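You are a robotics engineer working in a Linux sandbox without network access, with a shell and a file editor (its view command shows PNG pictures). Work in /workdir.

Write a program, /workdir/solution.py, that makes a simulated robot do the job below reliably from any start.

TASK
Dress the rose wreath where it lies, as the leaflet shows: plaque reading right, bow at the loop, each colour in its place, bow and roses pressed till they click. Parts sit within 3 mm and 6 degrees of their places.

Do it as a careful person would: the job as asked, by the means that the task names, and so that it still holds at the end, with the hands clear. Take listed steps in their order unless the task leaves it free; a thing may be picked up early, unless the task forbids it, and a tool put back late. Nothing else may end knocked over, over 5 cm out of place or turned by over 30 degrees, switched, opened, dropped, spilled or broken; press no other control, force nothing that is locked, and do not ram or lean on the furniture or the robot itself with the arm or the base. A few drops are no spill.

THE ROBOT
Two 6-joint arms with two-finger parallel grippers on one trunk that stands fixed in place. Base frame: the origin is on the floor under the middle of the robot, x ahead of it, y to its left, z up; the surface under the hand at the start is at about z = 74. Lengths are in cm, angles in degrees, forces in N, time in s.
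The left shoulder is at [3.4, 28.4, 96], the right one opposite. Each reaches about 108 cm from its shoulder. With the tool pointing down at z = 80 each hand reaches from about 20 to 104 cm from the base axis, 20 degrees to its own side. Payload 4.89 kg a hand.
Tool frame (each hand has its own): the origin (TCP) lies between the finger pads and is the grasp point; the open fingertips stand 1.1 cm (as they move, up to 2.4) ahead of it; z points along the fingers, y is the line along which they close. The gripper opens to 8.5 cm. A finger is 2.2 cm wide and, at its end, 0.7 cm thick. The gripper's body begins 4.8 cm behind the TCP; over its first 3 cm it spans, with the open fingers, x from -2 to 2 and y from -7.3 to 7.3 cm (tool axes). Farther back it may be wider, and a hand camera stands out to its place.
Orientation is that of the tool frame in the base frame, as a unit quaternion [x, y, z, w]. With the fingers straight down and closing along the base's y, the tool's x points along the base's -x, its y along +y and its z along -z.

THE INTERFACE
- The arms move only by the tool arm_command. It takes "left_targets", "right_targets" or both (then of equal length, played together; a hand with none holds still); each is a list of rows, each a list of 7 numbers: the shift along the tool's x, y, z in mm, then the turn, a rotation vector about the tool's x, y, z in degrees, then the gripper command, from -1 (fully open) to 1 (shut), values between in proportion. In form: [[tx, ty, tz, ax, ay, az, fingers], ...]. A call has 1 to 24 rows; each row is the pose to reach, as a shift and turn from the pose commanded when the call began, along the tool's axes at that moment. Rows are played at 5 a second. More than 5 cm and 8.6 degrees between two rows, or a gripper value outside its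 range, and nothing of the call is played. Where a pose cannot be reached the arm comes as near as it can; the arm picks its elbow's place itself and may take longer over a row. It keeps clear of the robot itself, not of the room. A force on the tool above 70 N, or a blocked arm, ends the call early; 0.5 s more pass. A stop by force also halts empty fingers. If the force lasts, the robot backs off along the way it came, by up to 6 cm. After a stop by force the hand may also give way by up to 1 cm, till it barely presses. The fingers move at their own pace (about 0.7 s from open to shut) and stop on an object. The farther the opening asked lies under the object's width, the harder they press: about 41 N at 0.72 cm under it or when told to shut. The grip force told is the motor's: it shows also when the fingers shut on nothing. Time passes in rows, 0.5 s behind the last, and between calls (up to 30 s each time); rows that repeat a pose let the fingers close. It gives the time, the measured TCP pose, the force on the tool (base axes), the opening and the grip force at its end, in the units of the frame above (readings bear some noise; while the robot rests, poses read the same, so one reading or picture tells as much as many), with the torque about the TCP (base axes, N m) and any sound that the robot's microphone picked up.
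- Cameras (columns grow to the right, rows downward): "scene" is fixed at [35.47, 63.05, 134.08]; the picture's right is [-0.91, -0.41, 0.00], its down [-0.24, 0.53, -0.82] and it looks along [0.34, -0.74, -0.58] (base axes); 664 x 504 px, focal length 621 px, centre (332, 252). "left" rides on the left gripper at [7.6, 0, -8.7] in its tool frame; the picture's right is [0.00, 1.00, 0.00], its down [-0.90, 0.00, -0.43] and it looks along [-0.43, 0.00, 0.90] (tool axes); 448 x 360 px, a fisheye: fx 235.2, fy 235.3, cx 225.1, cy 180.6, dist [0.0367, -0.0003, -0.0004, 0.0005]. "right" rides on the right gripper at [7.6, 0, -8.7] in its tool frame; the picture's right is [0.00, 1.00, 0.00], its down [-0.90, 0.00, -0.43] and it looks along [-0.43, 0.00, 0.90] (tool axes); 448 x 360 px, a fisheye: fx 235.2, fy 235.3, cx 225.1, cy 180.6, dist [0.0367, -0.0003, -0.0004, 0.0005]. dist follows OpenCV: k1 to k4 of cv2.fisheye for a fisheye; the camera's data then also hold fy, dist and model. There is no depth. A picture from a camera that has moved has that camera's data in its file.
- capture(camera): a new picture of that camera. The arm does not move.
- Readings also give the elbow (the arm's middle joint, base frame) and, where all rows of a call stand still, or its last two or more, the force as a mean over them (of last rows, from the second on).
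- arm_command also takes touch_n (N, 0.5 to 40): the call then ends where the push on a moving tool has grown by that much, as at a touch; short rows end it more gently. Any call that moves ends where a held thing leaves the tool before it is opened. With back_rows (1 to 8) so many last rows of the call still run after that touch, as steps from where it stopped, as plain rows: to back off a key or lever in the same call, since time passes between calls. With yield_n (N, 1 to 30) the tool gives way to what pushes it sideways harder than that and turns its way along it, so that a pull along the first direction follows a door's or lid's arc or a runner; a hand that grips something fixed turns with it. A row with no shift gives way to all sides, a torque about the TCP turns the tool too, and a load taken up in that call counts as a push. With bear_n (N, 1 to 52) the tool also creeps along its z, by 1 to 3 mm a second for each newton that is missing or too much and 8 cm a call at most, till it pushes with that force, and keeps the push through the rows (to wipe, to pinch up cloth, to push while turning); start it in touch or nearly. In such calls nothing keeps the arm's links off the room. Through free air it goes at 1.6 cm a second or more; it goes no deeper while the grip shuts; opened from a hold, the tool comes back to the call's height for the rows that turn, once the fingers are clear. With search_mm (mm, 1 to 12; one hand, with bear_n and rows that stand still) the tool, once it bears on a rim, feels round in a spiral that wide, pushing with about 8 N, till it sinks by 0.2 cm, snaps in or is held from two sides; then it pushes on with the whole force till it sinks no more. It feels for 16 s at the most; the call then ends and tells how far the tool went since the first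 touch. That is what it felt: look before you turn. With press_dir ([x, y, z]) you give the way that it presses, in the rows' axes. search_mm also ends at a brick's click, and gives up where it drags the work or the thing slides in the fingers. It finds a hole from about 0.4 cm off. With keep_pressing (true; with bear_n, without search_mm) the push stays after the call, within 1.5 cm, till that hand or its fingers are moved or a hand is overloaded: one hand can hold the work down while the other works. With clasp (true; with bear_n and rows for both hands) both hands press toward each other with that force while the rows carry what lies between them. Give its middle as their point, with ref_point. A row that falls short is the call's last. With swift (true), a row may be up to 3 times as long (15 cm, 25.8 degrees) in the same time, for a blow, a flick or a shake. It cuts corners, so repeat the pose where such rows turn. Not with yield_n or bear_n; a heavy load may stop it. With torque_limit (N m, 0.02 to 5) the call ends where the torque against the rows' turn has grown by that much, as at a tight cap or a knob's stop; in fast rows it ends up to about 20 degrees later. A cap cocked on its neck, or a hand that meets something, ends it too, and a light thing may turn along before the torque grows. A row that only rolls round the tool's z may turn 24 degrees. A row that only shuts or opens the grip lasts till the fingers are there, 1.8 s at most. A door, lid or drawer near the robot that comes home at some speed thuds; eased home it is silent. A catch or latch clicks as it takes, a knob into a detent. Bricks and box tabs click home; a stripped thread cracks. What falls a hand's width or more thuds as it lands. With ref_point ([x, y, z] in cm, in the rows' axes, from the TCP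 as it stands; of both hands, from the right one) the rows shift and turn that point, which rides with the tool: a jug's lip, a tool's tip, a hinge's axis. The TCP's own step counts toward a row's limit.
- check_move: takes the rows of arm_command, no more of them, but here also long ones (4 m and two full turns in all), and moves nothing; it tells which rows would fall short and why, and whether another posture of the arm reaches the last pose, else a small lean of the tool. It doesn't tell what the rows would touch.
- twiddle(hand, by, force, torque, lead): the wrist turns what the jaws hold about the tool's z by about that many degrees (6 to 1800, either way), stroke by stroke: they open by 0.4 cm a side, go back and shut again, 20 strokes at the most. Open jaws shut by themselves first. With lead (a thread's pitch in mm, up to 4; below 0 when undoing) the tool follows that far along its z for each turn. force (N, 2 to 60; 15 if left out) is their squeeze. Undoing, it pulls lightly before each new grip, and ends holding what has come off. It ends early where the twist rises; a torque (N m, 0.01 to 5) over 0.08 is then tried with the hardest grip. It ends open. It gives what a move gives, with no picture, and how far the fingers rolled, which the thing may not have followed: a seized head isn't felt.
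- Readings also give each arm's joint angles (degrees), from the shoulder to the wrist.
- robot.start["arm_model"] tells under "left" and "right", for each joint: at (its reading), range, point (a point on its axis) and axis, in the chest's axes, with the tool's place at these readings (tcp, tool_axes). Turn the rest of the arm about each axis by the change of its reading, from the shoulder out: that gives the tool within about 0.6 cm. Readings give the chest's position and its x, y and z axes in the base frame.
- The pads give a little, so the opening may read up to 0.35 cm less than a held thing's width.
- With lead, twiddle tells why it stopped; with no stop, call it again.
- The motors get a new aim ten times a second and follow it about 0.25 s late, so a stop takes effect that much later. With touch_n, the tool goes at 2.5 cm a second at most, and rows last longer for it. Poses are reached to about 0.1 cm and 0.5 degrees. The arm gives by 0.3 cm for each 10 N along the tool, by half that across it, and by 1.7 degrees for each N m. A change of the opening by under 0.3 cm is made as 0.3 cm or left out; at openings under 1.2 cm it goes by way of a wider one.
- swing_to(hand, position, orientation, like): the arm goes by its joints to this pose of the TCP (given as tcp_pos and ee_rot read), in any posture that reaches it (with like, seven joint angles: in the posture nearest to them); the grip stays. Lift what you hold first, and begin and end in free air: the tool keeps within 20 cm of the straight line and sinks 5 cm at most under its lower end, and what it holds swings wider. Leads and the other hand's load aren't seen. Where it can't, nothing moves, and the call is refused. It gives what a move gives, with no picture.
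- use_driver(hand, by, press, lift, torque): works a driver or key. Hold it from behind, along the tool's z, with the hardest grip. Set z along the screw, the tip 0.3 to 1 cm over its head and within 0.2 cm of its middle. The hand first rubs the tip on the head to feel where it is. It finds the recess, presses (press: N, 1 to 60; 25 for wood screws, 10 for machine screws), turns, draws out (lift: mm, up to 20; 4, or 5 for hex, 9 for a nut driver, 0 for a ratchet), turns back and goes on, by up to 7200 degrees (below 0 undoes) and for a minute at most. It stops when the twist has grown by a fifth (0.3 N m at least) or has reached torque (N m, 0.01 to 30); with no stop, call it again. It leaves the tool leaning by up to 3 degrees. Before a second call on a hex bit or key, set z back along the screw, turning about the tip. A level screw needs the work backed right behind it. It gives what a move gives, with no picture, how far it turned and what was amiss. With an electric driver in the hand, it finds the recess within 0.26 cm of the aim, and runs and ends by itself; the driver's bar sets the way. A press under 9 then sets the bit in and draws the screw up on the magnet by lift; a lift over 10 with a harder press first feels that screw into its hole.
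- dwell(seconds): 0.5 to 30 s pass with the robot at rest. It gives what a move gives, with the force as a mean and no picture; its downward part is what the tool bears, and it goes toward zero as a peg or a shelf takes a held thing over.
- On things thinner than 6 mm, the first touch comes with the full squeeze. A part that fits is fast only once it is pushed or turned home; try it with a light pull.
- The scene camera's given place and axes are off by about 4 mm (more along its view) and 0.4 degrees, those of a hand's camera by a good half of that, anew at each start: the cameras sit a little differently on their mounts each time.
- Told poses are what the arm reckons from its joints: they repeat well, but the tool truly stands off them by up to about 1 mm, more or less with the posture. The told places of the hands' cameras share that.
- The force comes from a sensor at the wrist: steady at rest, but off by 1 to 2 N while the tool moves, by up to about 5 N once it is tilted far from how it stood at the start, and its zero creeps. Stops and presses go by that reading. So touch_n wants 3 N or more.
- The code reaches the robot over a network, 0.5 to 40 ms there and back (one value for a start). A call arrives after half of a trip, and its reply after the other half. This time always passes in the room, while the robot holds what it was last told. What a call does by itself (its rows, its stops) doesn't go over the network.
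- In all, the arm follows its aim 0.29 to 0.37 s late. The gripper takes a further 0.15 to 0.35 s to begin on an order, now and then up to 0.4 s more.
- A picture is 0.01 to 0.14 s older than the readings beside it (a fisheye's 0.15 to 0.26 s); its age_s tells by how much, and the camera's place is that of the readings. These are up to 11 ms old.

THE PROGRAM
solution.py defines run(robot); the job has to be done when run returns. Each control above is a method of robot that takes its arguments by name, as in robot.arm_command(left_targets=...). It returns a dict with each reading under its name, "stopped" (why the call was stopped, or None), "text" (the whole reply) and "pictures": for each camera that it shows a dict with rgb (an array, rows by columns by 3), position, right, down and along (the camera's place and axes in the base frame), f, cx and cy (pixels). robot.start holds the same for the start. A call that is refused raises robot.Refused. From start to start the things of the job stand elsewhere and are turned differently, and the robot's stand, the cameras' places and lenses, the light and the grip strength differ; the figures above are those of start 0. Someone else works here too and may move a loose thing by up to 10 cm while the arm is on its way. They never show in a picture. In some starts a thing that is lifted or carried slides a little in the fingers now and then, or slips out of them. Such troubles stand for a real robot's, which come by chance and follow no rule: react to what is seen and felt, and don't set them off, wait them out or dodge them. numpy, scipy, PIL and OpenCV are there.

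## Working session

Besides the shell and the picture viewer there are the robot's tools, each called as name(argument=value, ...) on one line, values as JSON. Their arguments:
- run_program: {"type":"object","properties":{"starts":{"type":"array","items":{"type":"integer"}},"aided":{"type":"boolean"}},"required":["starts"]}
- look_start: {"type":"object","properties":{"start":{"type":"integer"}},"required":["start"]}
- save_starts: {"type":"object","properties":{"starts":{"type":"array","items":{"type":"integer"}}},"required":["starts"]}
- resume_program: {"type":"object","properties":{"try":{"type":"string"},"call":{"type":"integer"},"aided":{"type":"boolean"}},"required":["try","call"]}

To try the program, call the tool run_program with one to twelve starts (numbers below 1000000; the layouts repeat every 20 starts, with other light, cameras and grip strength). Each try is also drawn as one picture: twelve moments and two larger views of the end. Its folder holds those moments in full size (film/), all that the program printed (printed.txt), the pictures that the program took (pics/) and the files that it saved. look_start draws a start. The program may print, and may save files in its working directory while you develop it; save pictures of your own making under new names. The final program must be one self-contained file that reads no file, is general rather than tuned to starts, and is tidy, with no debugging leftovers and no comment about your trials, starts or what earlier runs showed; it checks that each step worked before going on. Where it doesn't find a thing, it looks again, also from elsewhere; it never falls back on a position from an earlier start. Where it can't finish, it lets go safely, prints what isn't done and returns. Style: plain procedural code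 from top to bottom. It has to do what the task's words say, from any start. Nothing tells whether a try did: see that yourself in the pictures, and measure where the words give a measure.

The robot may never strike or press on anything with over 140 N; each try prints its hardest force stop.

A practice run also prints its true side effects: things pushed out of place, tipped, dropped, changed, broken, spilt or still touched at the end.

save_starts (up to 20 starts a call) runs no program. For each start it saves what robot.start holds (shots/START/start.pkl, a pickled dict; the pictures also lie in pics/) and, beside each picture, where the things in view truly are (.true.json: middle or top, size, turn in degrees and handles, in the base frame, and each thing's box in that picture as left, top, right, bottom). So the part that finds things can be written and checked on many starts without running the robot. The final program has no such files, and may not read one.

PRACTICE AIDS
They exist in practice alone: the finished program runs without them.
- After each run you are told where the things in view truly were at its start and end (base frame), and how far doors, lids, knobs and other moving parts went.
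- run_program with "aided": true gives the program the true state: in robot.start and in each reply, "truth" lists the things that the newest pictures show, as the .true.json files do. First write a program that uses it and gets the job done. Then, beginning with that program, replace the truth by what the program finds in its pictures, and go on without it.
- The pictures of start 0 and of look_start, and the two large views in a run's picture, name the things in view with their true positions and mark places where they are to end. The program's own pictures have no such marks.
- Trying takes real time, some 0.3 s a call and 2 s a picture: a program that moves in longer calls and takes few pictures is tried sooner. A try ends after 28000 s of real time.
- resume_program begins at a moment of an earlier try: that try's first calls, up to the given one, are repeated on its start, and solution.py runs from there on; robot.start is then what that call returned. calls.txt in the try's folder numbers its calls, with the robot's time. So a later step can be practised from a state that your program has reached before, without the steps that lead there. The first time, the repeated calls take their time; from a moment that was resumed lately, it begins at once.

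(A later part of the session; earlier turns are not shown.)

```bash
cd /workdir; head -c 5000 runs/003_start13/printed.txt; head -50 runs/003_start13/calls.txt | tr '\n' ';'; ls runs/003_start13
```

```text
before [71.44, 23.53, 78.71] 4.85 [0.0, 0.2, 0.3]
grip 3.8 3.83 0.0 [0.4, 0.4, 0.0]
grip 3.4 3.43 0.1 [0.8, 0.1, 0.2]
grip 3.0 3.33 11.8 [0.6, 0.2, 0.6]
grip 2.6 3.04 21.1 [0.4, 0.4, 0.3]
grip 0 2.77 34.2 [0.5, 0.2, 0.4]
lifted 2.77 33.8 [0.1, -0.4, 0.2]
clock: 24.6
left_tcp_pos: [47.94, 6.2, 89.62]
left_ee_rot: [0.001, 0.953, -0.301, 0.002]
left_wrist_force: [0.4, 0.2, 1.9]
left_ft_torque: [0.14, 0.03, -0.03]
left_opening: 2.77
left_grip_force: 33.8
left_joint angles: [11.1, 12.9, 0.0, 125.6, 146.4, 55.7, 13.5]
left_elbow: [15.2, 39.5, 137.41]
right_tcp_pos: [55.67, 3.18, 89.35]
right_ee_rot: [0.0, 0.886, 0.463, 0.0]
right_wrist_force: [-0.7, -3.2, -1.2]
right_ft_torque: [0.42, -0.04, -0.13]
right_opening: 0.0
right_grip_force: 31.4
right_joint angles: [13.1, 31.5, 0.0, 113.6, 163.2, 37.0, 22.3]
right_elbow: [27.5, -36.29, 132.2]
right joints allow a turn about the tool's z of: [150.0, -190.0]
chest position: [-0.01, 0.02, 96.0]
chest axes: [[1.0, 0.0, 0.0], [0.0, 1.0, 0.0], [0.0, 0.0, 1.0]]
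0 [] [48.02, 6.1, 89.61] 2.77
45 [] [47.99, 6.19, 89.7] 2.77
90 [] [48.02, 6.14, 89.62] 2.77
135 [] [48.0, 6.13, 89.61] 2.77
-45 ['left hand out of reach, approached as far as the arm can'] [47.95, 5.88, 89.6] 2.77
-90 ['left hand out of reach, approached as far as the arm can'] [47.96, 5.81, 89.59] 2.77
-135 ['left hand out of reach, approached as far as the arm can'] [47.97, 5.71, 89.61] 2.77
stopped stopped in row 2 (left hand): the force on the tool changed by as much as was asked; the commanded pose now lies on the row's line, as far along as the tool got
clock: 820.8
left_tcp_pos: [53.22, 4.44, 79.47]
left_ee_rot: [-0.606, 0.502, 0.111, 0.607]
left_wrist_force: [0.5, 0.6, -0.7]
left_ft_torque: [0.13, -0.16, -0.02]
left_opening: 2.77
left_grip_force: 34.0
left_joint angles: [47.1, 52.8, 0.0, 84.2, 85.6, 157.7, -176.5]
left_elbow: [28.59, 16.72, 121.7]
left hand out of reach, approached as far as the arm can: row 1 (row 1: joint 6 at its end (1 is at the shoulder); short by 0.4 cm and 2.0 degrees)
right_tcp_pos: [54.92, -29.95, 94.93]
right_ee_rot: [0.001, 1.0, 0.001, -0.001]
right_wrist_force: [0.6, 0.2, 0.3]
right_ft_torque: [-0.01, 0.09, -0.05]
right_opening: 0.0
right_grip_force: 31.7
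right_joint angles: [-1.6, 6.0, 0.0, 113.2, 119.1, 89.9, -1.5]
right_elbow: [10.4, -41.41, 138.31]
left joints allow a turn about the tool's z of: [0.0, -350.0]
chest position: [-0.02, 0.02, 96.0]
chest axes: [[1.0, 0.0, 0.0001], [0.0, 1.0, 0.0], [-0.0001, 0.0, 1.0]]
stopped in row 2 (left hand): the force on the tool changed by as much as was asked; the commanded pose now lies on the row's line, as far along as the tool got
stopped stopped in row 2 (left hand): the arm was blocked (hand on something outside); the commanded pose is now the measured one
before [53.25, 8.62, 80.72] 6.57 [1.6, -1.6, -2.0]
grip 5.6 5.54 0.0 [0.4, -0.4, -1.9]
grip 5.2 5.15 0.1 [0.0, 0.7, -1.4]
grip 4.8 4.75 0.0 [1.5, 1.1, -1.4]
lifted 4.75 0.0 [1.4, 1.3, -1.1]
clock: 866.9
left_tcp_pos: [52.96, 8.89, 80.82]
left_ee_rot: [-0.563, 0.519, 0.159, 0.623]
left_wrist_force: [-0.2, -0.9, -0.3]
left_ft_torque: [0.06, -0.02, -0.06]
left_opening: 4.75
left_grip_force: 0.0
left_joint angles: [44.7, 50.1, 0.0, 89.3, 81.3, 160.9, -177.4]
left_elbow: [28.7, 18.59, 123.3]
right_tcp_pos: [55.6, 1.32, 90.59]
right_ee_rot: [-0.001, 0.887, 0.462, 0.0]
right_wrist_force: [0.2, -2.2, -1.2]
right_ft_torque: [0.33, 0.04, -0.06]
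right_opening: 0.0
right_grip_force: 31.7
right_joint angles: [11.2, 28.6, 0.0, 115.0, 159.0, 36.5, 18.9]
right_elbow: [25.78, -37.39, 133.31]
right hand out of reach, approached as far as the arm can: row 3 (row 3: the arm would meet the other arm; short by 2.2 cm and 0.0 degrees)
right joints allow a turn about the tool's z of: [30.0, -20.0]
chest position: [0.02, 0.01, 96.0]
chest axes: [[1.0, 0.0, 0.0001], [0.0, 1.0, 0.0], [-0.0001, 0.0, 1.0]]
stops so far: 1
0 ['left hand out of reach, approached as far as the arm can'] [52.96, 8.89, 80.82] 4.75
45 ['left hand out of reach, approached as far as the arm can'] [52.97, 8.89, 80.83] 4.75
90 ['left hand out of reach, approached as far as the arm can'] [52.97, 8.89, 80.83] 4.75
135 ['left hand out of reach, approached as far as the arm can'] [52.97, 8.89, 80.83] 4.75
-45 ['left hand out of reach, approached as far as the arm can'] [52.97, 8.9, 80.82] 4.75
-90 ['left hand out of reach, approached as far as the arm can'] [52.97, 8.9, 80.82] 4.75
-135 ['left hand out of reach, approached as far as the arm can'] [52.97, 8.9, 80.82] 4.75
1 1.9 s arm_command;2 4.2 s arm_command;3 6.5 s arm_command;4 8.0 s arm_command;5 9.5 s arm_command;6 11.9 s arm_command;7 14.1 s arm_command;8 16.1 s arm_command;9 18.4 s arm_command;10 20.8 s arm_command;11 23.1 s arm_command;12 24.6 s arm_command;13 24.6 s capture;14 25.9 s arm_command;15 25.9 s capture;16 28.2 s arm_command;17 28.2 s capture;18 30.6 s arm_command;19 30.6 s capture;20 32.9 s arm_command;21 32.9 s capture;22 35.2 s arm_command;23 36.1 s arm_command;24 36.1 s capture;25 37.0 s arm_command;26 37.0 s capture;27 37.9 s arm_command;28 37.9 s capture;29 38.8 s arm_command;30 40.3 s arm_command;31 42.6 s arm_command;32 43.6 s arm_command;33 44.5 s arm_command;34 45.4 s arm_command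;35 46.2 s arm_command;36 47.1 s arm_command;37 48.0 s arm_command;38 48.9 s arm_command;39 49.8 s arm_command;40 50.7 s arm_command;41 51.6 s arm_command;42 52.5 s arm_command;43 53.4 s arm_command;44 54.3 s arm_command;45 55.2 s arm_command;46 56.1 s arm_command;47 57.0 s arm_command;48 57.9 s arm_command;49 58.8 s arm_command;50 59.6 s arm_command;bow_-135.pkl
bow_-45.pkl
bow_-90.pkl
bow_0.pkl
bow_135.pkl
bow_45.pkl
bow_90.pkl
bow_own.pkl
calls.txt
film
film.png
pics
printed.txt
rose_-135.pkl
rose_-45.pkl
rose_-90.pkl
rose_0.pkl
rose_135.pkl
rose_45.pkl
rose_90.pkl
rose_own.pkl
solution.py
```

```bash
cd /workdir; python3 -c "
import cv2,numpy as np,pickle
ims=[]
for n in ['own',0,45,90,135,-45]:
    d=pickle.load(open(f'runs/003_start13/rose_{n}.pkl','rb'))
    p=list(d['pictures'].values())[0]
    ims.append(p['rgb'][:,:,::-1])
cv2.imwrite('/tmp/a.png',np.vstack([np.hstack(ims[:3]),np.hstack(ims[3:])]))
c=[cv2.resize(i[10:150,150:290],None,fx=3,fy=3,interpolation=cv2.INTER_CUBIC) for i in ims[1:5]]
cv2.imwrite('/tmp/b.png',np.hstack(c))
"; du -sh runs/*
```

```text
11M	runs/002_start0
18M	runs/003_start13
```

View /tmp/a.png

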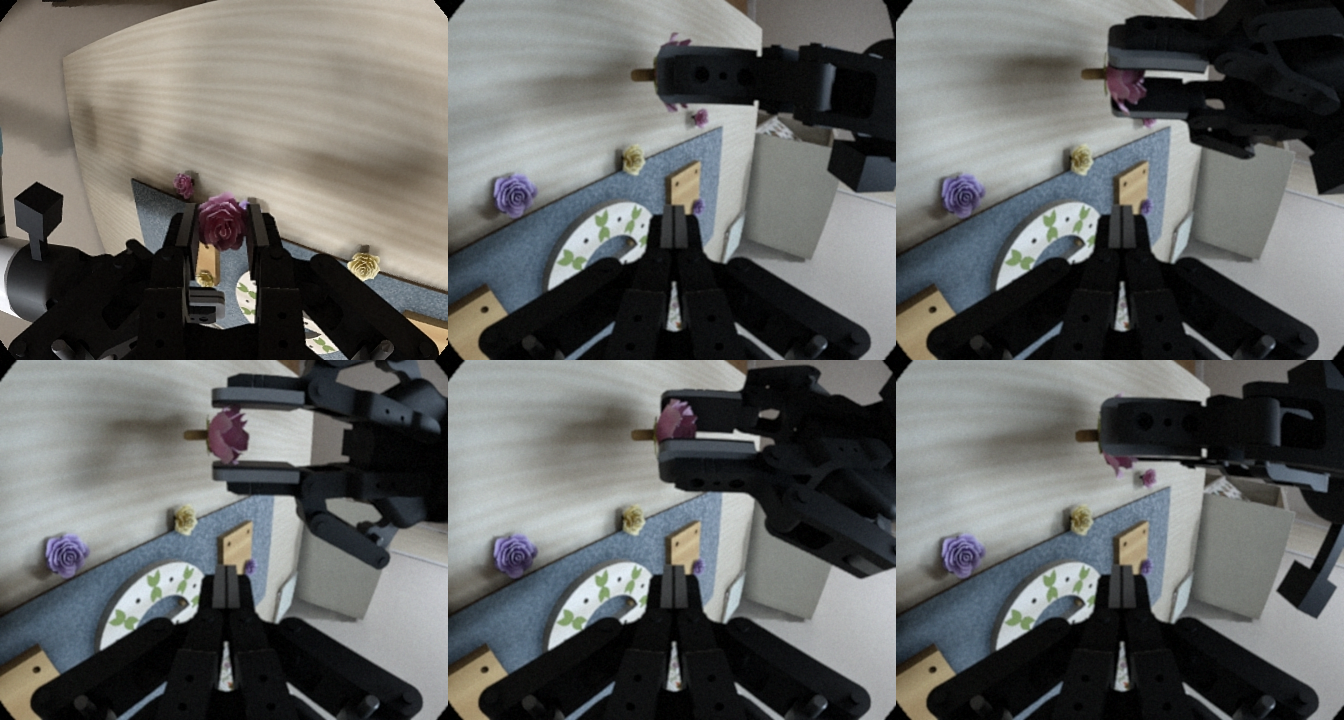

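View /tmp/b.png

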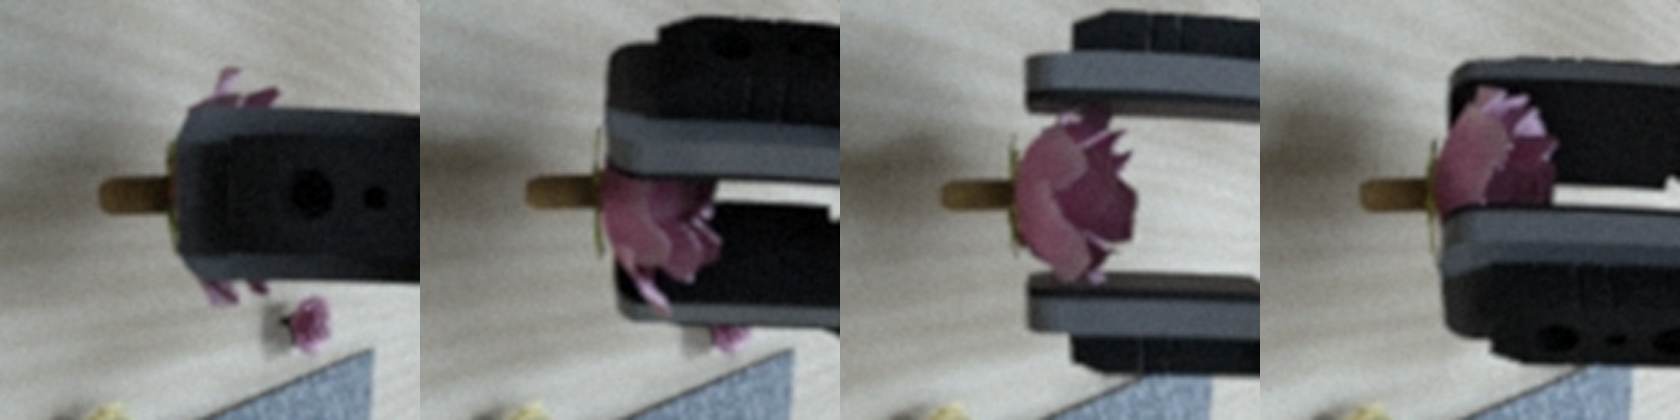

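```bash
cd /workdir/dev && cat > t2.py <<'EOF'
import numpy as np, cv2, pickle, json
np.set_printoptions(precision=2,suppress=True)
def project(p, P):
    d = (np.asarray(P)-p['position'])@np.array([p['right'],p['down'],p['along']]).T
    if 'dist' not in p: return d[...,:2]/d[...,2:]*p['f']+[p['cx'],p['cy']]
    r = np.hypot(d[...,0],d[...,1])+1e-9; th=np.arctan2(r,d[...,2]); k=p['dist']; t2=th*th
    s = th*(1+t2*(k[0]+t2*(k[1]+t2*(k[2]+t2*k[3]))))/r
    return np.stack([d[...,0]*s*p['f']+p['cx'], d[...,1]*s*p['fy']+p['cy']],-1)
def plane(p,o,eu,ev,nu,nv):
    u,v=np.meshgrid(np.arange(nu)-nu//2,np.arange(nv)-nv//2)
    m=project(p,np.array(o)+u[...,None]*np.array(eu)+v[...,None]*np.array(ev)).astype(np.float32)
    return cv2.remap(p['rgb'],m[...,0],m[...,1],cv2.INTER_CUBIC)
if __name__=='__main__':
    p=pickle.load(open('../runs/002_start0/ring_near.pkl','rb'))['pictures']['left']
    im=plane(p,[77.3,-1.5,76.2],[0,-.03,0],[-.03,0,0],800,800)
    g=cv2.GaussianBlur(im.max(2).astype(float),(0,0),2)
    n,l,s,c=cv2.connectedComponentsWithStats((g<95).astype(np.uint8))
    H=np.array([[-(c[i][1]-400)*.03,-(c[i][0]-400)*.03,2*np.sqrt(s[i,4]/np.pi)*.03] for i in range(1,n) if 80<s[i,4]<600 and np.hypot(*(c[i]-400))<280])
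    m=H[np.hypot(H[:,0],H[:,1])>6].mean(0); print(m)
    for h in H: print(h-[m[0],m[1],0], np.hypot(*(h-m)[:2]).round(3), np.degrees(np.arctan2(*(h-m)[1::-1])).round(1))
    # leaflets
    L=[]
    for st in range(20):
        d=pickle.load(open(f'../shots/{st}/start.pkl','rb'))
        b=[t for t in json.load(open(f'../shots/{st}/pics/000_scene.true.json'))['things'] if 'board' in t['name']][0]['centre']
        L.append(plane(d['pictures']['scene'],[b[0]+22,-10+b[1],81],[0,-.17,0],np.array([-.44,0,-.9])*.17,240,110))
    cv2.imwrite('/tmp/a.png',cv2.resize(np.vstack([np.hstack(L[i:i+4]) for i in range(0,20,4)])[:,:,::-1],None,fx=1.7,fy=1.7,interpolation=cv2.INTER_CUBIC))
EOF
python3 t2.py
```

```text
[-0.84 -0.59  0.52]
[6.97 0.38 0.51] 6.979 3.2
[ 5.18 -4.46  0.65] 6.839 -40.7
[5.2  5.21 0.51] 7.364 45.1
[0.74 7.79 0.52] 7.827 84.6
[ 0.72 -7.02  0.61] 7.061 -84.2
[-0.58 -2.05  0.63] 2.134 -105.8
[-0.57  2.82  0.56] 2.875 101.4
[-1.99 -5.43  0.35] 5.782 -110.1
[-4.32  6.89  0.53] 8.136 122.1
[-5.55 -3.22  0.49] 6.412 -149.9
[-6.95 -0.15  0.47] 6.953 -178.7
```

View /tmp/a.png

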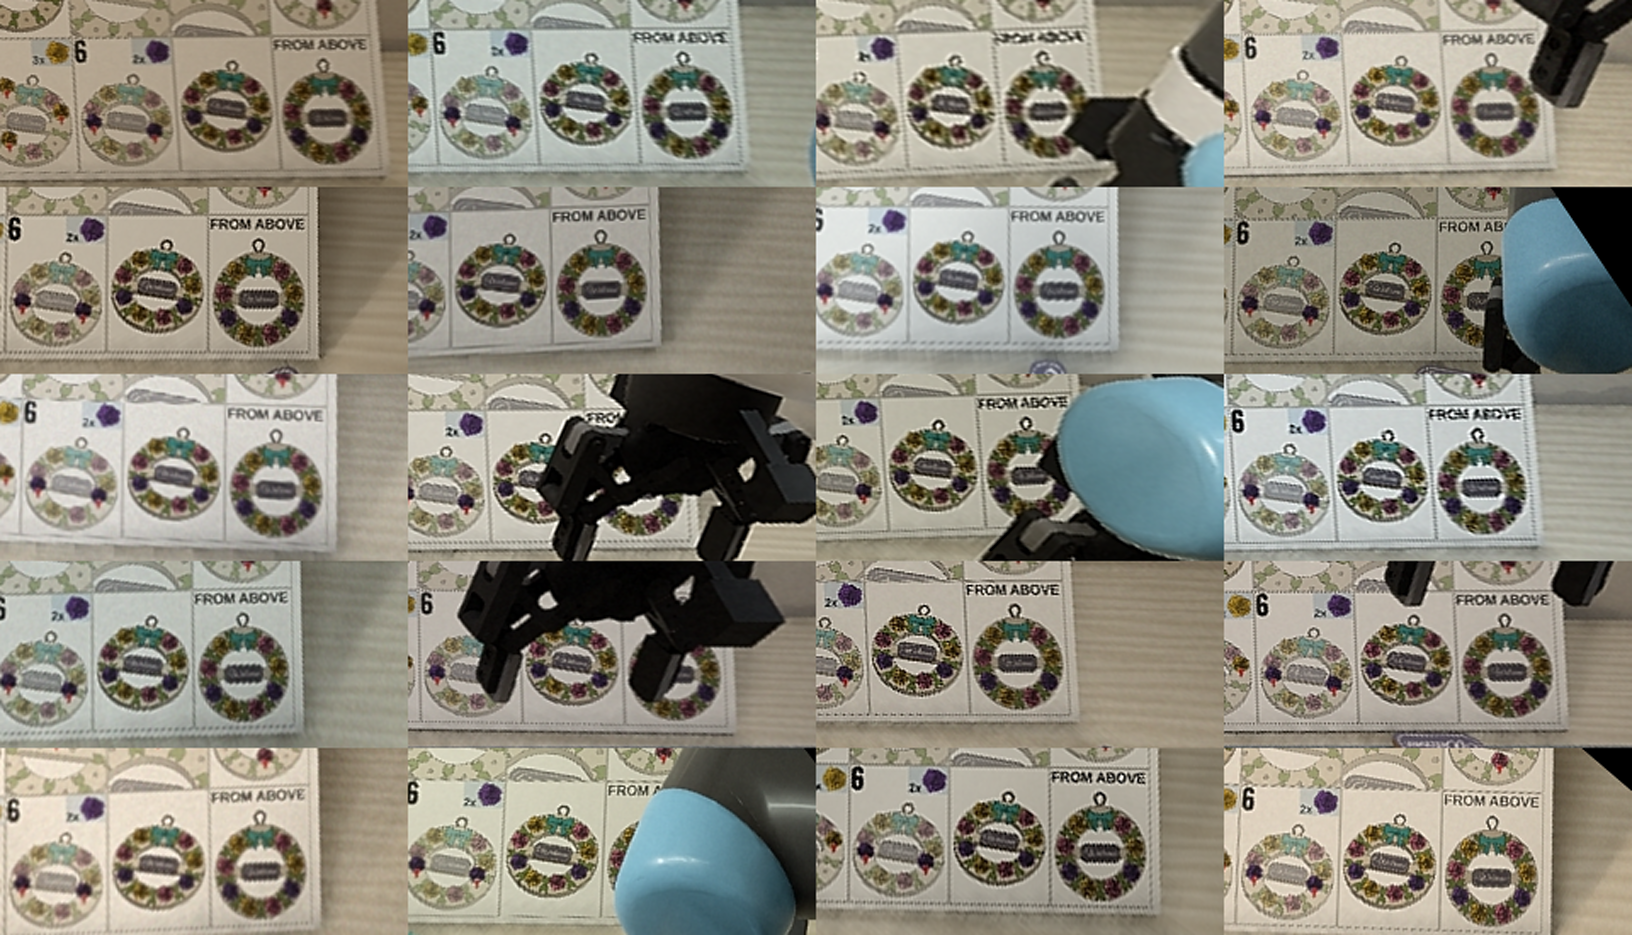

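```bash
cd /workdir/dev && cat > motion.py <<'EOF'
import numpy as np
import cv2
from scipy.spatial.transform import Rotation as Rot

HANDS = ("left", "right")
SIDE = {"left": 1.0, "right": -1.0}
OTHER = {"left": "right", "right": "left"}
UP = np.array([0.0, 0.0, 1.0])
DOWN = np.diag([-1.0, 1.0, -1.0])
CAMERA_AT = np.array([7.6, 0.0, -8.7])
JOINTS = [0, 1, 3, 4, 5, 6]
MAX_CALLS = 700

state = {}


class Trouble(Exception):
    """A step did not work out; the caller may try again."""


class GiveUp(Exception):
    """The job cannot be carried on."""


def unit(v):
    v = np.asarray(v, float)
    return v / max(np.linalg.norm(v), 1e-9)


def turn(axis, degrees):
    return cv2.Rodrigues(unit(axis) * np.radians(degrees))[0]


def rotvec(R):
    return Rot.from_matrix(R).as_rotvec(degrees=True)


def angle(a, b):
    return np.degrees(np.arccos(np.clip(unit(a) @ unit(b), -1, 1)))


def swing(a, b):
    """The smallest rotation that takes direction a to direction b."""
    axis = np.cross(unit(a), unit(b))
    return turn(axis, angle(a, b)) if np.linalg.norm(axis) > 1e-7 else np.eye(3)


def tip_ahead(opening):
    """How far the fingertips stand ahead of the TCP at this opening."""
    return 2.4 - 5.715 + np.sqrt(5.715 ** 2 - (opening / 2 - 0.6) ** 2)


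def pose(hand):
    now = state["now"]
    return np.array(now[hand + "_tcp_pos"]), Rot.from_quat(now[hand + "_ee_rot"]).as_matrix()


def joints(hand):
    return np.array(state["now"][hand + "_joint angles"])[JOINTS]


def forward(hand, q):
    """Tool place and axes, joint axes and joint points for these joint angles."""
    model = state["arms"][hand]
    R, t, axes, points = state["chest_axes"], state["chest"], [], []
    for j, a in zip(JOINTS, q):
        axis, point = np.array(model["axis"][j]), np.array(model["point"][j])
        axes.append(R @ axis)
        points.append(R @ point + t)
        step = turn(axis, a - model["at"][j])
        R, t = R @ step, t + R @ (point - step @ point)
    return R @ model["tcp"] + t, R @ np.array(model["tool_axes"]).T, np.array(axes), np.array(points)


def inverse(hand, p, R, q=None):
    """Joint angles for a pose, in the arm's usual posture; None where there are none."""
    q = np.array(state["rest"][hand] if q is None else q, float)
    for _ in range(40):
        p0, R0, axes, points = forward(hand, q)
        error = np.r_[(p - p0) / 20, cv2.Rodrigues(R @ R0.T)[0].ravel()]
        if np.abs(error).max() < 2e-3:
            q[5] = (q[5] + 180) % 360 - 180
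            return q
        J = np.vstack([np.cross(axes, p0 - points).T / 20, axes.T])
        step = np.linalg.solve(J.T @ J + 1e-3 * np.eye(6), J.T @ error)
        q += np.degrees(step * min(1.0, 0.5 / np.abs(step).max()))
    return None


def call(control, **arguments):
    state["calls"] += 1
    if state["calls"] > MAX_CALLS:
        raise GiveUp("too many attempts")
    reply = getattr(state["robot"], control)(**arguments)
    if "left_tcp_pos" in reply:
        state["now"] = reply
    return reply


def row(hand, shift=(0, 0, 0), spin=(0, 0, 0)):
    fingers = np.clip(1 - state["opening"][hand] / 4.25, -1, 1)
    return [float(v) for v in (*(10 * np.asarray(shift, float)), *spin, fingers)]


def route(hand, goal):
    """A function of 0..1 that gives the poses on the way to a goal, and its length and turn.
    The wrist rolls the way that keeps it within its range."""
    (p0, R0), (p1, R1) = pose(hand), goal
    lean = rotvec(swing(R0[:, 2], R1[:, 2]))
    leaned = Rot.from_rotvec(lean, degrees=True).as_matrix() @ R0
    roll = rotvec(leaned.T @ R1)[2]
    q = inverse(hand, p1, R1, joints(hand)) if abs(roll) > 15 else None
    if q is not None:
        _, R, axes, _ = forward(hand, q)
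        needed = (q[5] - joints(hand)[5]) * np.sign(axes[5] @ R[:, 2])
        roll += 360 * np.round((needed - roll) / 360)

    def at(s):
        return p0 + s * (p1 - p0), Rot.from_rotvec(s * lean, degrees=True).as_matrix() @ R0 @ turn(UP, s * roll)
    return at, np.linalg.norm(p1 - p0), np.hypot(np.linalg.norm(lean), roll)


def move(goals, opening=None, step=4.5, settle=1, **options):
    """Moves one or both hands along straight lines to their goals (place, axes)."""
    state["opening"].update(opening or {})
    routes = {hand: route(hand, goal) for hand, goal in goals.items()}
    count = max(int(np.ceil(max(length / step, spin / 7.8, 1))) for _, length, spin in routes.values())
    for first in range(0, count, 20):
        last = min(count, first + 20)
        rows = {}
        for hand, (at, _, _) in routes.items():
            p0, R0 = at(first / count)
            stops = [at(i / count) for i in range(first + 1, last + 1)] + [at(1.0)] * (settle if last == count else 0)
            rows[hand + "_targets"] = [row(hand, R0.T @ (p - p0), rotvec(R0.T @ R)) for p, R in stops]
        reply = call("arm_command", **rows, **options)
        if reply["stopped"]:
            return reply
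    return reply


def go(goals, opening=None, step=4.5, settle=1):
    """A move through free air, checked for having arrived."""
    reply = move(goals, opening, step, settle)
    for hand, (p, R) in goals.items():
        p0, R0 = pose(hand)
        if reply["stopped"] or np.linalg.norm(p - p0) > 1.0 or np.linalg.norm(rotvec(R0.T @ R)) > 4:
            raise Trouble(f"the {hand} hand did not get to {np.round(p, 1)}: {reply['stopped']}")


def set_opening(hand, opening):
    state["opening"][hand] = opening
    return call("arm_command", **{hand + "_targets": [row(hand)]})


def begin(robot):
    start = robot.start
    state.update(robot=robot, now=start, calls=0, arms=start["arm_model"],
                 chest=np.array(start["chest position"]), chest_axes=np.array(start["chest axes"]).T,
                 opening={hand: min(8.5, start[hand + "_opening"]) for hand in HANDS})
    state["rest"] = {hand: joints(hand) for hand in HANDS}
EOF
cat > dbg.py <<'EOF'

import time, pickle
T0 = time.time(); LIMIT = 900
_call = call
def call(control, **a):
    if time.time() - T0 > LIMIT: raise SystemExit('watchdog')
    r = _call(control, **a)
    for k in r:
        if 'out of reach' in k: print('!!', k[:5], r[k])
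    return r
def snap(cam, name):
    r = call('capture', camera=cam)
    pickle.dump(dict(pic=r['pictures'][cam], now={k:v for k,v in state['now'].items() if k!='pictures'}, truth=r.get('truth')), open(f'{name}.pkl','wb'))
    return r
def things(name):
    t = state['now'].get('truth') or []
    return [x for x in t if name in x['name']]
def info(tag, h):
    r = state['now']
    extra = {k:v for k,v in r.items() if not k.startswith(('left_','right_','chest','left joints','right joints')) and k not in ('text','pictures','truth','stopped','clock')}
    print(f"{time.time()-T0:.0f}s/{r['clock']}", tag, r[h+'_tcp_pos'], 'F', r[h+'_wrist_force'], 'op', r[h+'_opening'], r[h+'_grip_force'], r['stopped'] or '', extra or '')
def look_pose(target, dist, az, el):
    R = turn(UP,az) @ turn([0,1,0],-(el-25.5)) @ DOWN
    c = np.asarray(target) - dist*(R @ np.array([-0.4307, 0, 0.9025]))
    return c - R @ CAMERA_AT, R
EOF
cat > e3.py <<'EOF'
def show(h, name, spot, rolls, back=2.0):
    v = OTHER[h]; sg = SIDE[h]
    Rh = turn([1,0,0],-sg*35)@DOWN; Rv = turn([1,0,0],sg*55)@DOWN
    spot = np.array(spot,float); cam = spot - 11*Rv[:,2]
    go({h:(spot-back*Rh[:,2], Rh@turn(UP,rolls[0])), v:(cam-Rv@CAMERA_AT-10*Rv[:,2], Rv)}, {v:0})
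    go({v:(cam-Rv@CAMERA_AT, Rv)})
    snap(h, name+'_own')
    for a in rolls:
        go({h:(spot-back*Rh[:,2], Rh@turn(UP,a))}, settle=2)
        snap(v, f'{name}_{a}')
    go({v:(cam-Rv@CAMERA_AT-10*Rv[:,2], Rv)})
    go({v:(np.array([50,-sg*30,95.]), DOWN), h:(np.array([55,sg*10,90.]), DOWN)})
    info('shown',h)
def pick(h, p, R, w, wg):
    p=np.array(p,float)
    go({h:(p+[0,0,8], R)}, {h:w}, settle=3)
    go({h:(p, R)}, step=1.5, settle=2); info('down',h)
    for g in wg:
        set_opening(h,g); info(f'grip {g}',h)
    go({h:(p+[0,0,9], R)}, step=1.5); info('lifted',h)
def insert(h,p,R,w,name,press=True):
    p=np.array(p,float)
    go({h:(p+[0,0,6], R)}); go({h:(p+[0,0,1.6], R)}, step=2, settle=2); info('over',h); snap(h,name+'_over')
    move({h:(p-[0,0,.3], R)}, step=0.15, settle=0, touch_n=3); info('touch',h)
    print(things(name))
    if press:
        for f in (5,10,15,20,28):
            r=call('arm_command', **{h+'_targets':[row(h)]*5}, bear_n=f); info(f'bear {f}',h)
            if 'click' in r['text']: break
        print(r['text']); print(things(name))
    set_opening(h,w); info('open',h); go({h:(p+[0,0,9],R)},step=2); snap(h,name+'_done'); print(things(name))
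def run(robot):
    begin(robot)
    C=np.array([70.9,8.5,0]); hole=lambda k: C+7.5*np.array([np.cos(np.radians(-40*k)),np.sin(np.radians(-40*k)),0])
    go({'left':(np.array([50,35,95.]), DOWN)})
    p=[80.9,-9.5,78.0]; R=turn(UP,90)@DOWN
    pick('right', p, R, 5.4, [3.8,3.4]); show('right','plaque',[46,0,88],(-90,-45,0,45,90)); insert('right',C+[0,0,78.3],R,5,'plaque',False)
    go({'right':(np.array([50,-30,95.]), DOWN)})
    p=[80.9,26.5,78.4]
    pick('left', p, DOWN, 6.6, [5.6,5.2,4.9]); show('left','bow',[46,0,88],(-135,-90,-45,0,45,90,135)); insert('left',hole(0)+[0,0,78.5],DOWN,6.2,'bow')
    p=[71.4,23.5,78.8]
    pick('left', p, DOWN, 4.8, [3.0]); insert('left',hole(1)+[0,0,78.9],turn(UP,50)@DOWN,4.4,'pink')
    for p,g in (([71.4,29.5,78.8],2.6),):
        pick('left', p, DOWN, 4.8, [g]); go({'left':(np.array(p),DOWN)},step=1); set_opening('left',4.6); go({'left':(np.array(p)+[0,0,10],DOWN)})
    p=[71.4,-6.5,78.8]; go({'left':(np.array([50,35,95.]), DOWN)})
    pick('right', p, DOWN, 4.8, [0]); go({'right':(np.array(p),DOWN)},step=1); set_opening('right',4.6); go({'right':(np.array(p)+[0,0,10],DOWN)})
    info('end','left')
EOF
cat motion.py dbg.py e3.py > ../solution.py
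```

```text
(no output)
```

run_program(starts=[13], aided=true)

```text
start 13: the program crashed; ended at 105 s after 65 calls; force stops 0; side effects: none; picture: runs/004_start13/film.png
truly, at the start (base frame, cm): welcome plaque middle [80.9, -9.5, 75.8], turned -90.0 degrees; pink wreath rose middle [55.1, -10.2, 75.4], turned -117.0 degrees; yellow wreath rose middle [57.6, 14.5, 75.4], turned -111.0 degrees; purple wreath rose middle [71.4, 29.5, 76.5], turned -90.0 degrees; pink wreath rose middle [71.4, 23.5, 76.5], turned -90.0 degrees; yellow wreath rose middle [71.4, -12.5, 76.5], turned -90.0 degrees; purple wreath rose middle [56.0, 0.5, 75.4], turned -47.0 degrees; pink wreath rose middle [55.2, 31.0, 75.4], turned 117.0 degrees; yellow wreath rose middle [71.4, -6.5, 76.5], turned -90.0 degrees; card bow middle [79.9, 26.5, 76.2], turned -90.0 degrees; wreath ring middle [72.3, 8.5, 75.5], turned -90.0 degrees; wreath project board middle [73.9, 8.5, 75.0], turned -90.0 degrees
truly, at the end (base frame, cm): welcome plaque middle [71.0, 8.4, 76.1], turned -89.0 degrees; pink wreath rose middle [55.1, -10.2, 75.4], turned -117.0 degrees; yellow wreath rose middle [57.6, 14.5, 75.4], turned -111.0 degrees; purple wreath rose middle [71.4, 29.5, 76.5], turned -90.0 degrees; pink wreath rose middle [71.4, 23.5, 76.5], turned -90.0 degrees; yellow wreath rose middle [71.4, -12.5, 76.5], turned -90.0 degrees; purple wreath rose middle [56.0, 0.5, 75.4], turned -47.0 degrees; pink wreath rose middle [55.2, 31.0, 75.4], turned 117.0 degrees; yellow wreath rose middle [71.4, -6.5, 76.5], turned -90.0 degrees; card bow middle [77.4, 8.5, 76.4], turned -90.0 degrees; wreath project board middle [73.9, 8.5, 75.0], turned -90.0 degrees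; wreath ring middle [72.4, 8.5, 75.5], turned -90.0 degrees; wreath leaflet middle [101.3, 7.1, 87.3], turned -91.0 degrees
5.2, 4.2, 2.2], 'yaw': -90.0, 'tilt': 0, 'foot_top_z': [75.3, 77.6]}]
156s/94.3 bear 5 [78.41, 8.45, 78.63] F [-1.0, 0.2, 4.3] op 5.21 18.8  
160s/96.0 bear 10 [78.38, 8.46, 78.56] F [-3.5, 1.4, 9.5] op 5.21 18.5  {'heard': 'snap'}
164s/97.7 bear 15 [78.39, 8.46, 78.53] F [-3.7, 1.8, 14.2] op 5.21 19.1  
169s/99.4 bear 20 [78.45, 8.47, 78.29] F [-5.2, 2.0, 20.1] op 5.15 18.9  
175s/101.1 bear 28 [78.46, 8.47, 78.28] F [-6.7, 3.2, 27.8] op 5.15 18.7  
clock: 101.1
left_tcp_pos: [78.46, 8.47, 78.28]
left_ee_rot: [0.004, 1.0, 0.0, 0.002]
left_wrist_force: [-6.7, 3.2, 27.8]
left_mean force: [-6.8, 3.02, 26.74]
left_ft_torque: [0.04, 0.37, 0.03]
left_opening: 5.15
left_grip_force: 18.7
left_joint angles: [15.2, 53.7, 0.0, 64.9, 118.9, 90.1, 14.8]
left_elbow: [38.89, 32.42, 121.2]
right_tcp_pos: [50.01, -29.96, 95.14]
right_ee_rot: [0.0, 1.0, -0.003, 0.001]
right_wrist_force: [0.4, 0.0, 0.2]
right_mean force: [0.41, -0.01, -0.03]
right_ft_torque: [0.0, 0.06, 0.01]
right_opening: 0.0
right_grip_force: 31.7
right_joint angles: [-1.6, -0.7, 0.0, 120.0, 119.4, 90.3, -1.6]
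right_elbow: [5.49, -41.3, 138.49]
left joints allow a turn about the tool's z of: [190.0, -160.0]
chest position: [-0.08, 0.01, 96.0]
chest axes: [[1.0, 0.0, 0.0009], [0.0, 1.0, 0.0], [-0.0009, 0.0, 1.0]]
[{'name': 'card bow', 'centre': [77.4, 8.5, 76.4], 'size': [5.2, 4.2, 2.2], 'yaw': -90.0, 'tilt': 0, 'foot_top_z': [75.2, 77.5]}]
180s/103.2 open [78.45, 8.47, 78.28] F [0.3, 0.1, 0.2] op 6.27 0.1  
Traceback (most recent call last):
  File "solution.py", line 225, in run
    pick('left', p, DOWN, 6.6, [5.6,5.2,4.9]); show('left','bow',[46,0,88],(-135,-90,-45,0,45,90,135)); insert('left',hole(0)+[0,0,78.5],DOWN,6.2,'bow')
                                                                                                        ~~~~~~^^^^^^^^^^^^^^^^^^^^^^^^^^^^^^^^^^^^^^^^^^
  File "solution.py", line 216, in insert
    set_opening(h,w); info('open',h); go({h:(p+[0,0,9],R)},step=2); snap(h,name+'_done'); print(things(name))
                                      ~~^^^^^^^^^^^^^^^^^^^^^^^^^^
  File "solution.py", line 147, in go
    raise Trouble(f"the {hand} hand did not get to {np.round(p, 1)}: {reply['stopped']}")
<run_path>.Trouble: the left hand did not get to [78.4  8.5 87.5]: None
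```

```bash
cd /workdir; cut -c1-330 runs/004*/printed.txt | grep -v "^left\|^right\|^chest"
```

```text
7s/7.7 down [80.97, -9.49, 78.03] F [0.5, -0.7, 0.8] op 5.41 0.1  
9s/9.0 grip 3.8 [80.97, -9.49, 78.03] F [0.5, -0.6, 0.3] op 3.8 0.1  
11s/10.3 grip 3.4 [80.97, -9.49, 78.03] F [0.2, -0.6, 0.4] op 3.53 2.2  
14s/12.4 lifted [80.91, -9.48, 87.05] F [0.3, -0.6, -0.4] op 3.53 2.4  
50s/32.0 shown [54.98, -10.06, 89.95] F [0.3, 0.0, 0.1] op 3.53 3.0  
58s/37.0 over [70.88, 8.51, 79.89] F [0.1, -1.0, 0.7] op 3.53 3.0  
67s/40.5 touch [70.95, 8.45, 78.13] F [0.4, -0.8, 0.5] op 3.53 36.3 stopped in row 13 (right hand): the force on the tool changed by as much as was asked; the commanded pose now lies on the row's line, as far along as the tool got {'stopped in row 13 (right hand)': "the force on the tool changed by as much as was asked; the comm
[{'name': 'welcome plaque', 'centre': [70.9, 8.4, 76.2], 'size': [7.9, 3.6, 1.4], 'yaw': -89.0, 'tilt': 0, 'foot_top_z': [75.5, 76.9]}]
68s/41.8 open [70.95, 8.44, 78.13] F [0.3, -1.2, 0.3] op 5.02 0.0  
[{'name': 'welcome plaque', 'centre': [70.9, 8.4, 76.1], 'size': [7.9, 3.6, 1.4], 'yaw': -89.0, 'tilt': 0, 'foot_top_z': [75.4, 76.8]}]
80s/52.2 down [80.94, 26.47, 78.37] F [0.2, -0.7, 1.2] op 6.63 0.2  
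81s/53.5 grip 5.6 [80.94, 26.47, 78.38] F [0.1, -0.6, 1.0] op 5.64 0.0  
82s/54.6 grip 5.2 [80.94, 26.47, 78.38] F [-0.3, -0.6, 0.9] op 5.25 0.1  
85s/56.2 grip 4.9 [80.94, 26.47, 78.4] F [0.4, -0.7, 1.2] op 5.21 18.8  
88s/58.5 lifted [80.89, 26.49, 87.43] F [0.7, -0.1, -0.6] op 5.21 19.1  
138s/85.7 shown [55.01, 9.91, 89.98] F [-0.2, -0.2, 0.5] op 5.21 18.4  
144s/89.5 over [78.38, 8.55, 80.13] F [0.1, -0.1, 0.8] op 5.21 18.6  
151s/92.7 touch [78.41, 8.45, 78.65] F [-0.6, 0.3, 1.7] op 5.21 18.9 stopped in row 13 (left hand): the force on the tool changed by as much as was asked; the commanded pose now lies on the row's line, as far along as the tool got {'stopped in row 13 (left hand)': "the force on the tool changed by as much as was asked; the comma
[{'name': 'card bow', 'centre': [77.4, 8.5, 76.5], 'size': [5.2, 4.2, 2.2], 'yaw': -90.0, 'tilt': 0, 'foot_top_z': [75.3, 77.6]}]
156s/94.3 bear 5 [78.41, 8.45, 78.63] F [-1.0, 0.2, 4.3] op 5.21 18.8  
160s/96.0 bear 10 [78.38, 8.46, 78.56] F [-3.5, 1.4, 9.5] op 5.21 18.5  {'heard': 'snap'}
164s/97.7 bear 15 [78.39, 8.46, 78.53] F [-3.7, 1.8, 14.2] op 5.21 19.1  
169s/99.4 bear 20 [78.45, 8.47, 78.29] F [-5.2, 2.0, 20.1] op 5.15 18.9  
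175s/101.1 bear 28 [78.46, 8.47, 78.28] F [-6.7, 3.2, 27.8] op 5.15 18.7  
clock: 101.1
[{'name': 'card bow', 'centre': [77.4, 8.5, 76.4], 'size': [5.2, 4.2, 2.2], 'yaw': -90.0, 'tilt': 0, 'foot_top_z': [75.2, 77.5]}]
180s/103.2 open [78.45, 8.47, 78.28] F [0.3, 0.1, 0.2] op 6.27 0.1  
Traceback (most recent call last):
  File "solution.py", line 225, in run
    pick('left', p, DOWN, 6.6, [5.6,5.2,4.9]); show('left','bow',[46,0,88],(-135,-90,-45,0,45,90,135)); insert('left',hole(0)+[0,0,78.5],DOWN,6.2,'bow')
                                                                                                        ~~~~~~^^^^^^^^^^^^^^^^^^^^^^^^^^^^^^^^^^^^^^^^^^
  File "solution.py", line 216, in insert
    set_opening(h,w); info('open',h); go({h:(p+[0,0,9],R)},step=2); snap(h,name+'_done'); print(things(name))
                                      ~~^^^^^^^^^^^^^^^^^^^^^^^^^^
  File "solution.py", line 147, in go
    raise Trouble(f"the {hand} hand did not get to {np.round(p, 1)}: {reply['stopped']}")
<run_path>.Trouble: the left hand did not get to [78.4  8.5 87.5]: None
```

```bash
cd /workdir; cat > dev/sheet.py <<'EOF'
import cv2,numpy as np,pickle
def load(f): return pickle.load(open(f,'rb'))
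def sheet(ims,cols,out='/tmp/a.png'):
    h=max(i.shape[0] for i in ims); w=max(i.shape[1] for i in ims)
    ims=[cv2.copyMakeBorder(i,0,h-i.shape[0],0,w-i.shape[1],cv2.BORDER_CONSTANT) for i in ims]
    while len(ims)%cols: ims.append(np.zeros_like(ims[0]))
    cv2.imwrite(out,np.vstack([np.hstack(ims[i:i+cols]) for i in range(0,len(ims),cols)])[:,:,::-1])
def crop(im,u,v,r,z):
    im=cv2.copyMakeBorder(im,300,300,300,300,cv2.BORDER_CONSTANT); u=int(np.clip(u,-100,600))+300; v=int(np.clip(v,-100,500))+300
    return cv2.resize(im[v-r:v+r,u-r:u+r],None,fx=z,fy=z,interpolation=cv2.INTER_CUBIC)
EOF
cd dev; python3 -c "
from sheet import *
D='../runs/004_start13/'
g=lambda n: load(D+n+'.pkl')['pic']['rgb']
gm=lambda i:(255*(i/255.)**.7).astype(np.uint8)
sheet([gm(crop(g(f'bow_{a}'),225,78,75,2.4)) for a in (-135,-90,-45,0,45,90,135)]+[gm(crop(g('bow_own'),225,220,75,2.4))],4)
sheet([gm(crop(g(f'plaque_{a}'),225,90,100,1.8)) for a in (-90,-45,0,45,90)]+[gm(crop(g('plaque_'+n),225,210,100,1.8)) for n in ('own','over','done')],4,'/tmp/b.png')
"
```

```text
(no output)
```

View /tmp/a.png

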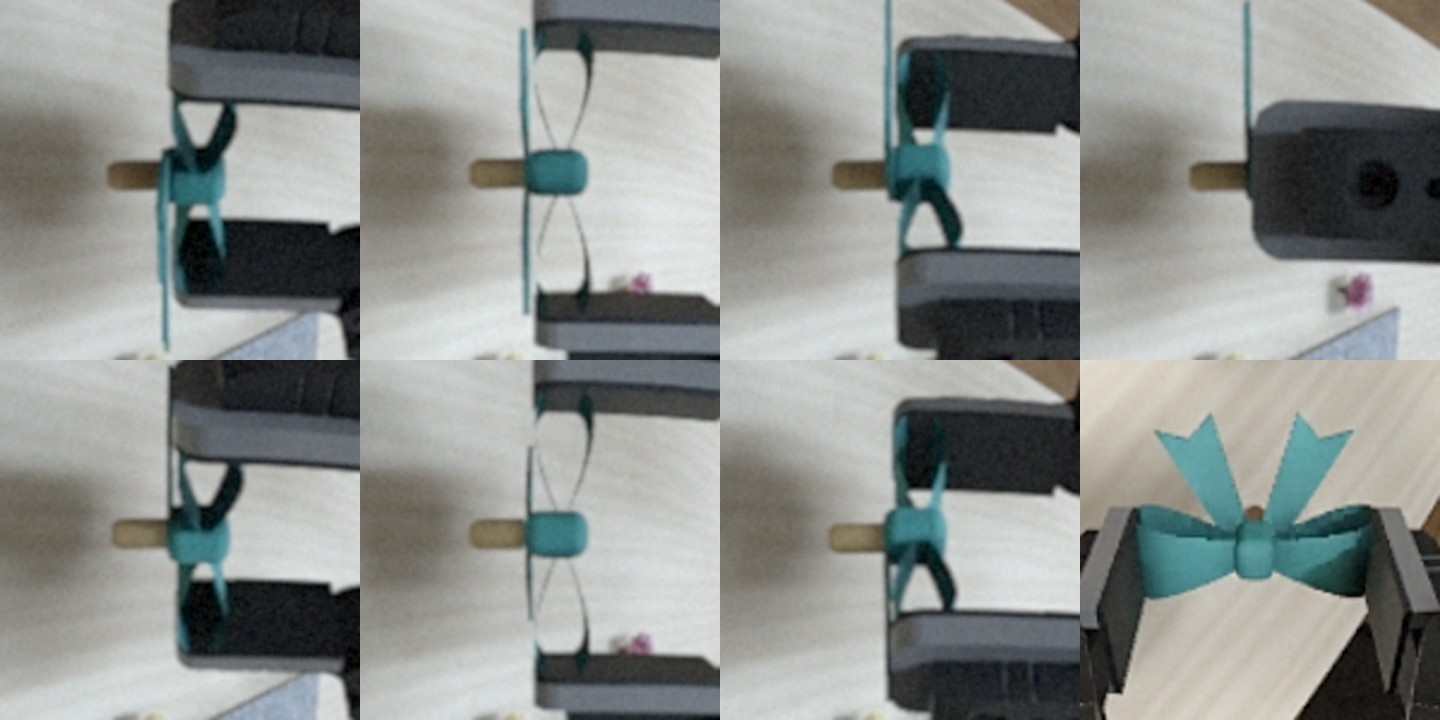

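View /tmp/b.png

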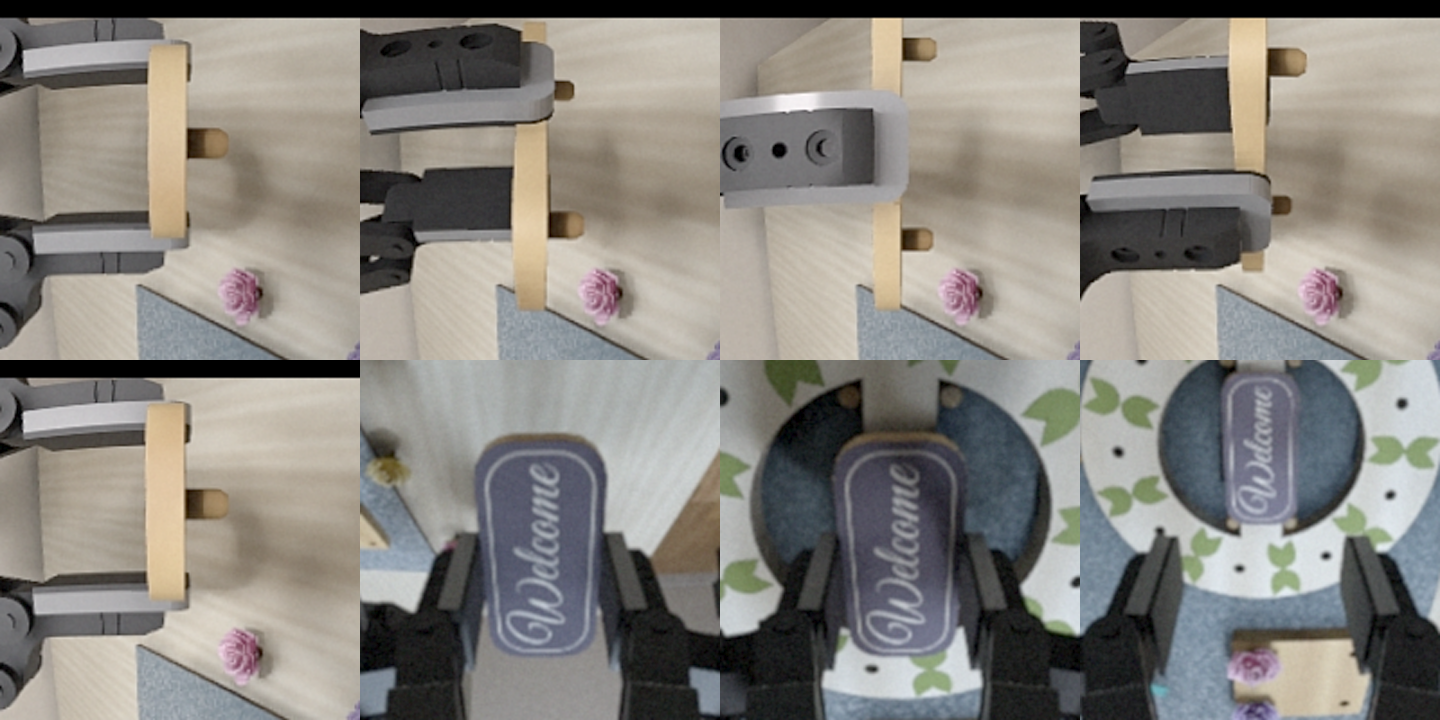

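```bash
cd /workdir/dev; cat > t3.py <<'EOF'
from t2 import *; from sheet import *
from scipy.spatial.transform import Rotation as Rot
def grid(p,P,R,ax,n=0.04):
    e=np.eye(3)
    im=plane(p,P+R@[0,0,-9.],R@e[ax]*n,R@e[2]*n,700,620).copy()
    im=(255*(im/255.)**.55).astype(np.uint8)
    for k in range(-14,15,2):
        u=int(350+k/n); cv2.line(im,(u,0),(u,620),(255,255,0) if k==0 else (0,160,255),1); cv2.putText(im,str(k),(u+2,12),0,.4,(255,0,0))
    for k in range(-20,4,2):
        v=int(310+(k+9)/n); cv2.line(im,(0,v),(700,v),(255,255,0) if k==0 else (0,160,255),1); cv2.putText(im,str(k),(2,v-2),0,.4,(255,0,0))
    return im
d=pickle.load(open('../shots/0/start.pkl','rb'))
a=grid(d['pictures']['scene'],np.array(d['left_tcp_pos']),Rot.from_quat(d['left_ee_rot']).as_matrix(),0)
d=load('../runs/004_start13/plaque_90.pkl'); n=d['now']
b=grid(d['pic'],np.array(n['right_tcp_pos']),Rot.from_quat(n['right_ee_rot']).as_matrix(),1)
sheet([a,b],2)
p=pickle.load(open('../shots/17/start.pkl','rb'))['pictures']['scene']
im=plane(p,[70.9+3,3.5,76.1],[0,-.04,0],[-.04,0,0],1500,650).copy()
for k in range(-28,29,2):
    u=int(750-k/.04); cv2.line(im,(u,0),(u,650),(255,0,0),1) if abs(k)>11 else 0; cv2.putText(im,str(k),(u+2,12),0,.4,(255,255,0))
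for k in range(-10,16,2):
    v=int(325-(k-3)/.04); cv2.line(im,(0,v),(1500,v),(255,0,0),1); cv2.putText(im,str(k),(2,v-2),0,.4,(255,255,0))
sheet([im],1,'/tmp/b.png')
EOF
python3 t3.py
```

```text
(no output)
```

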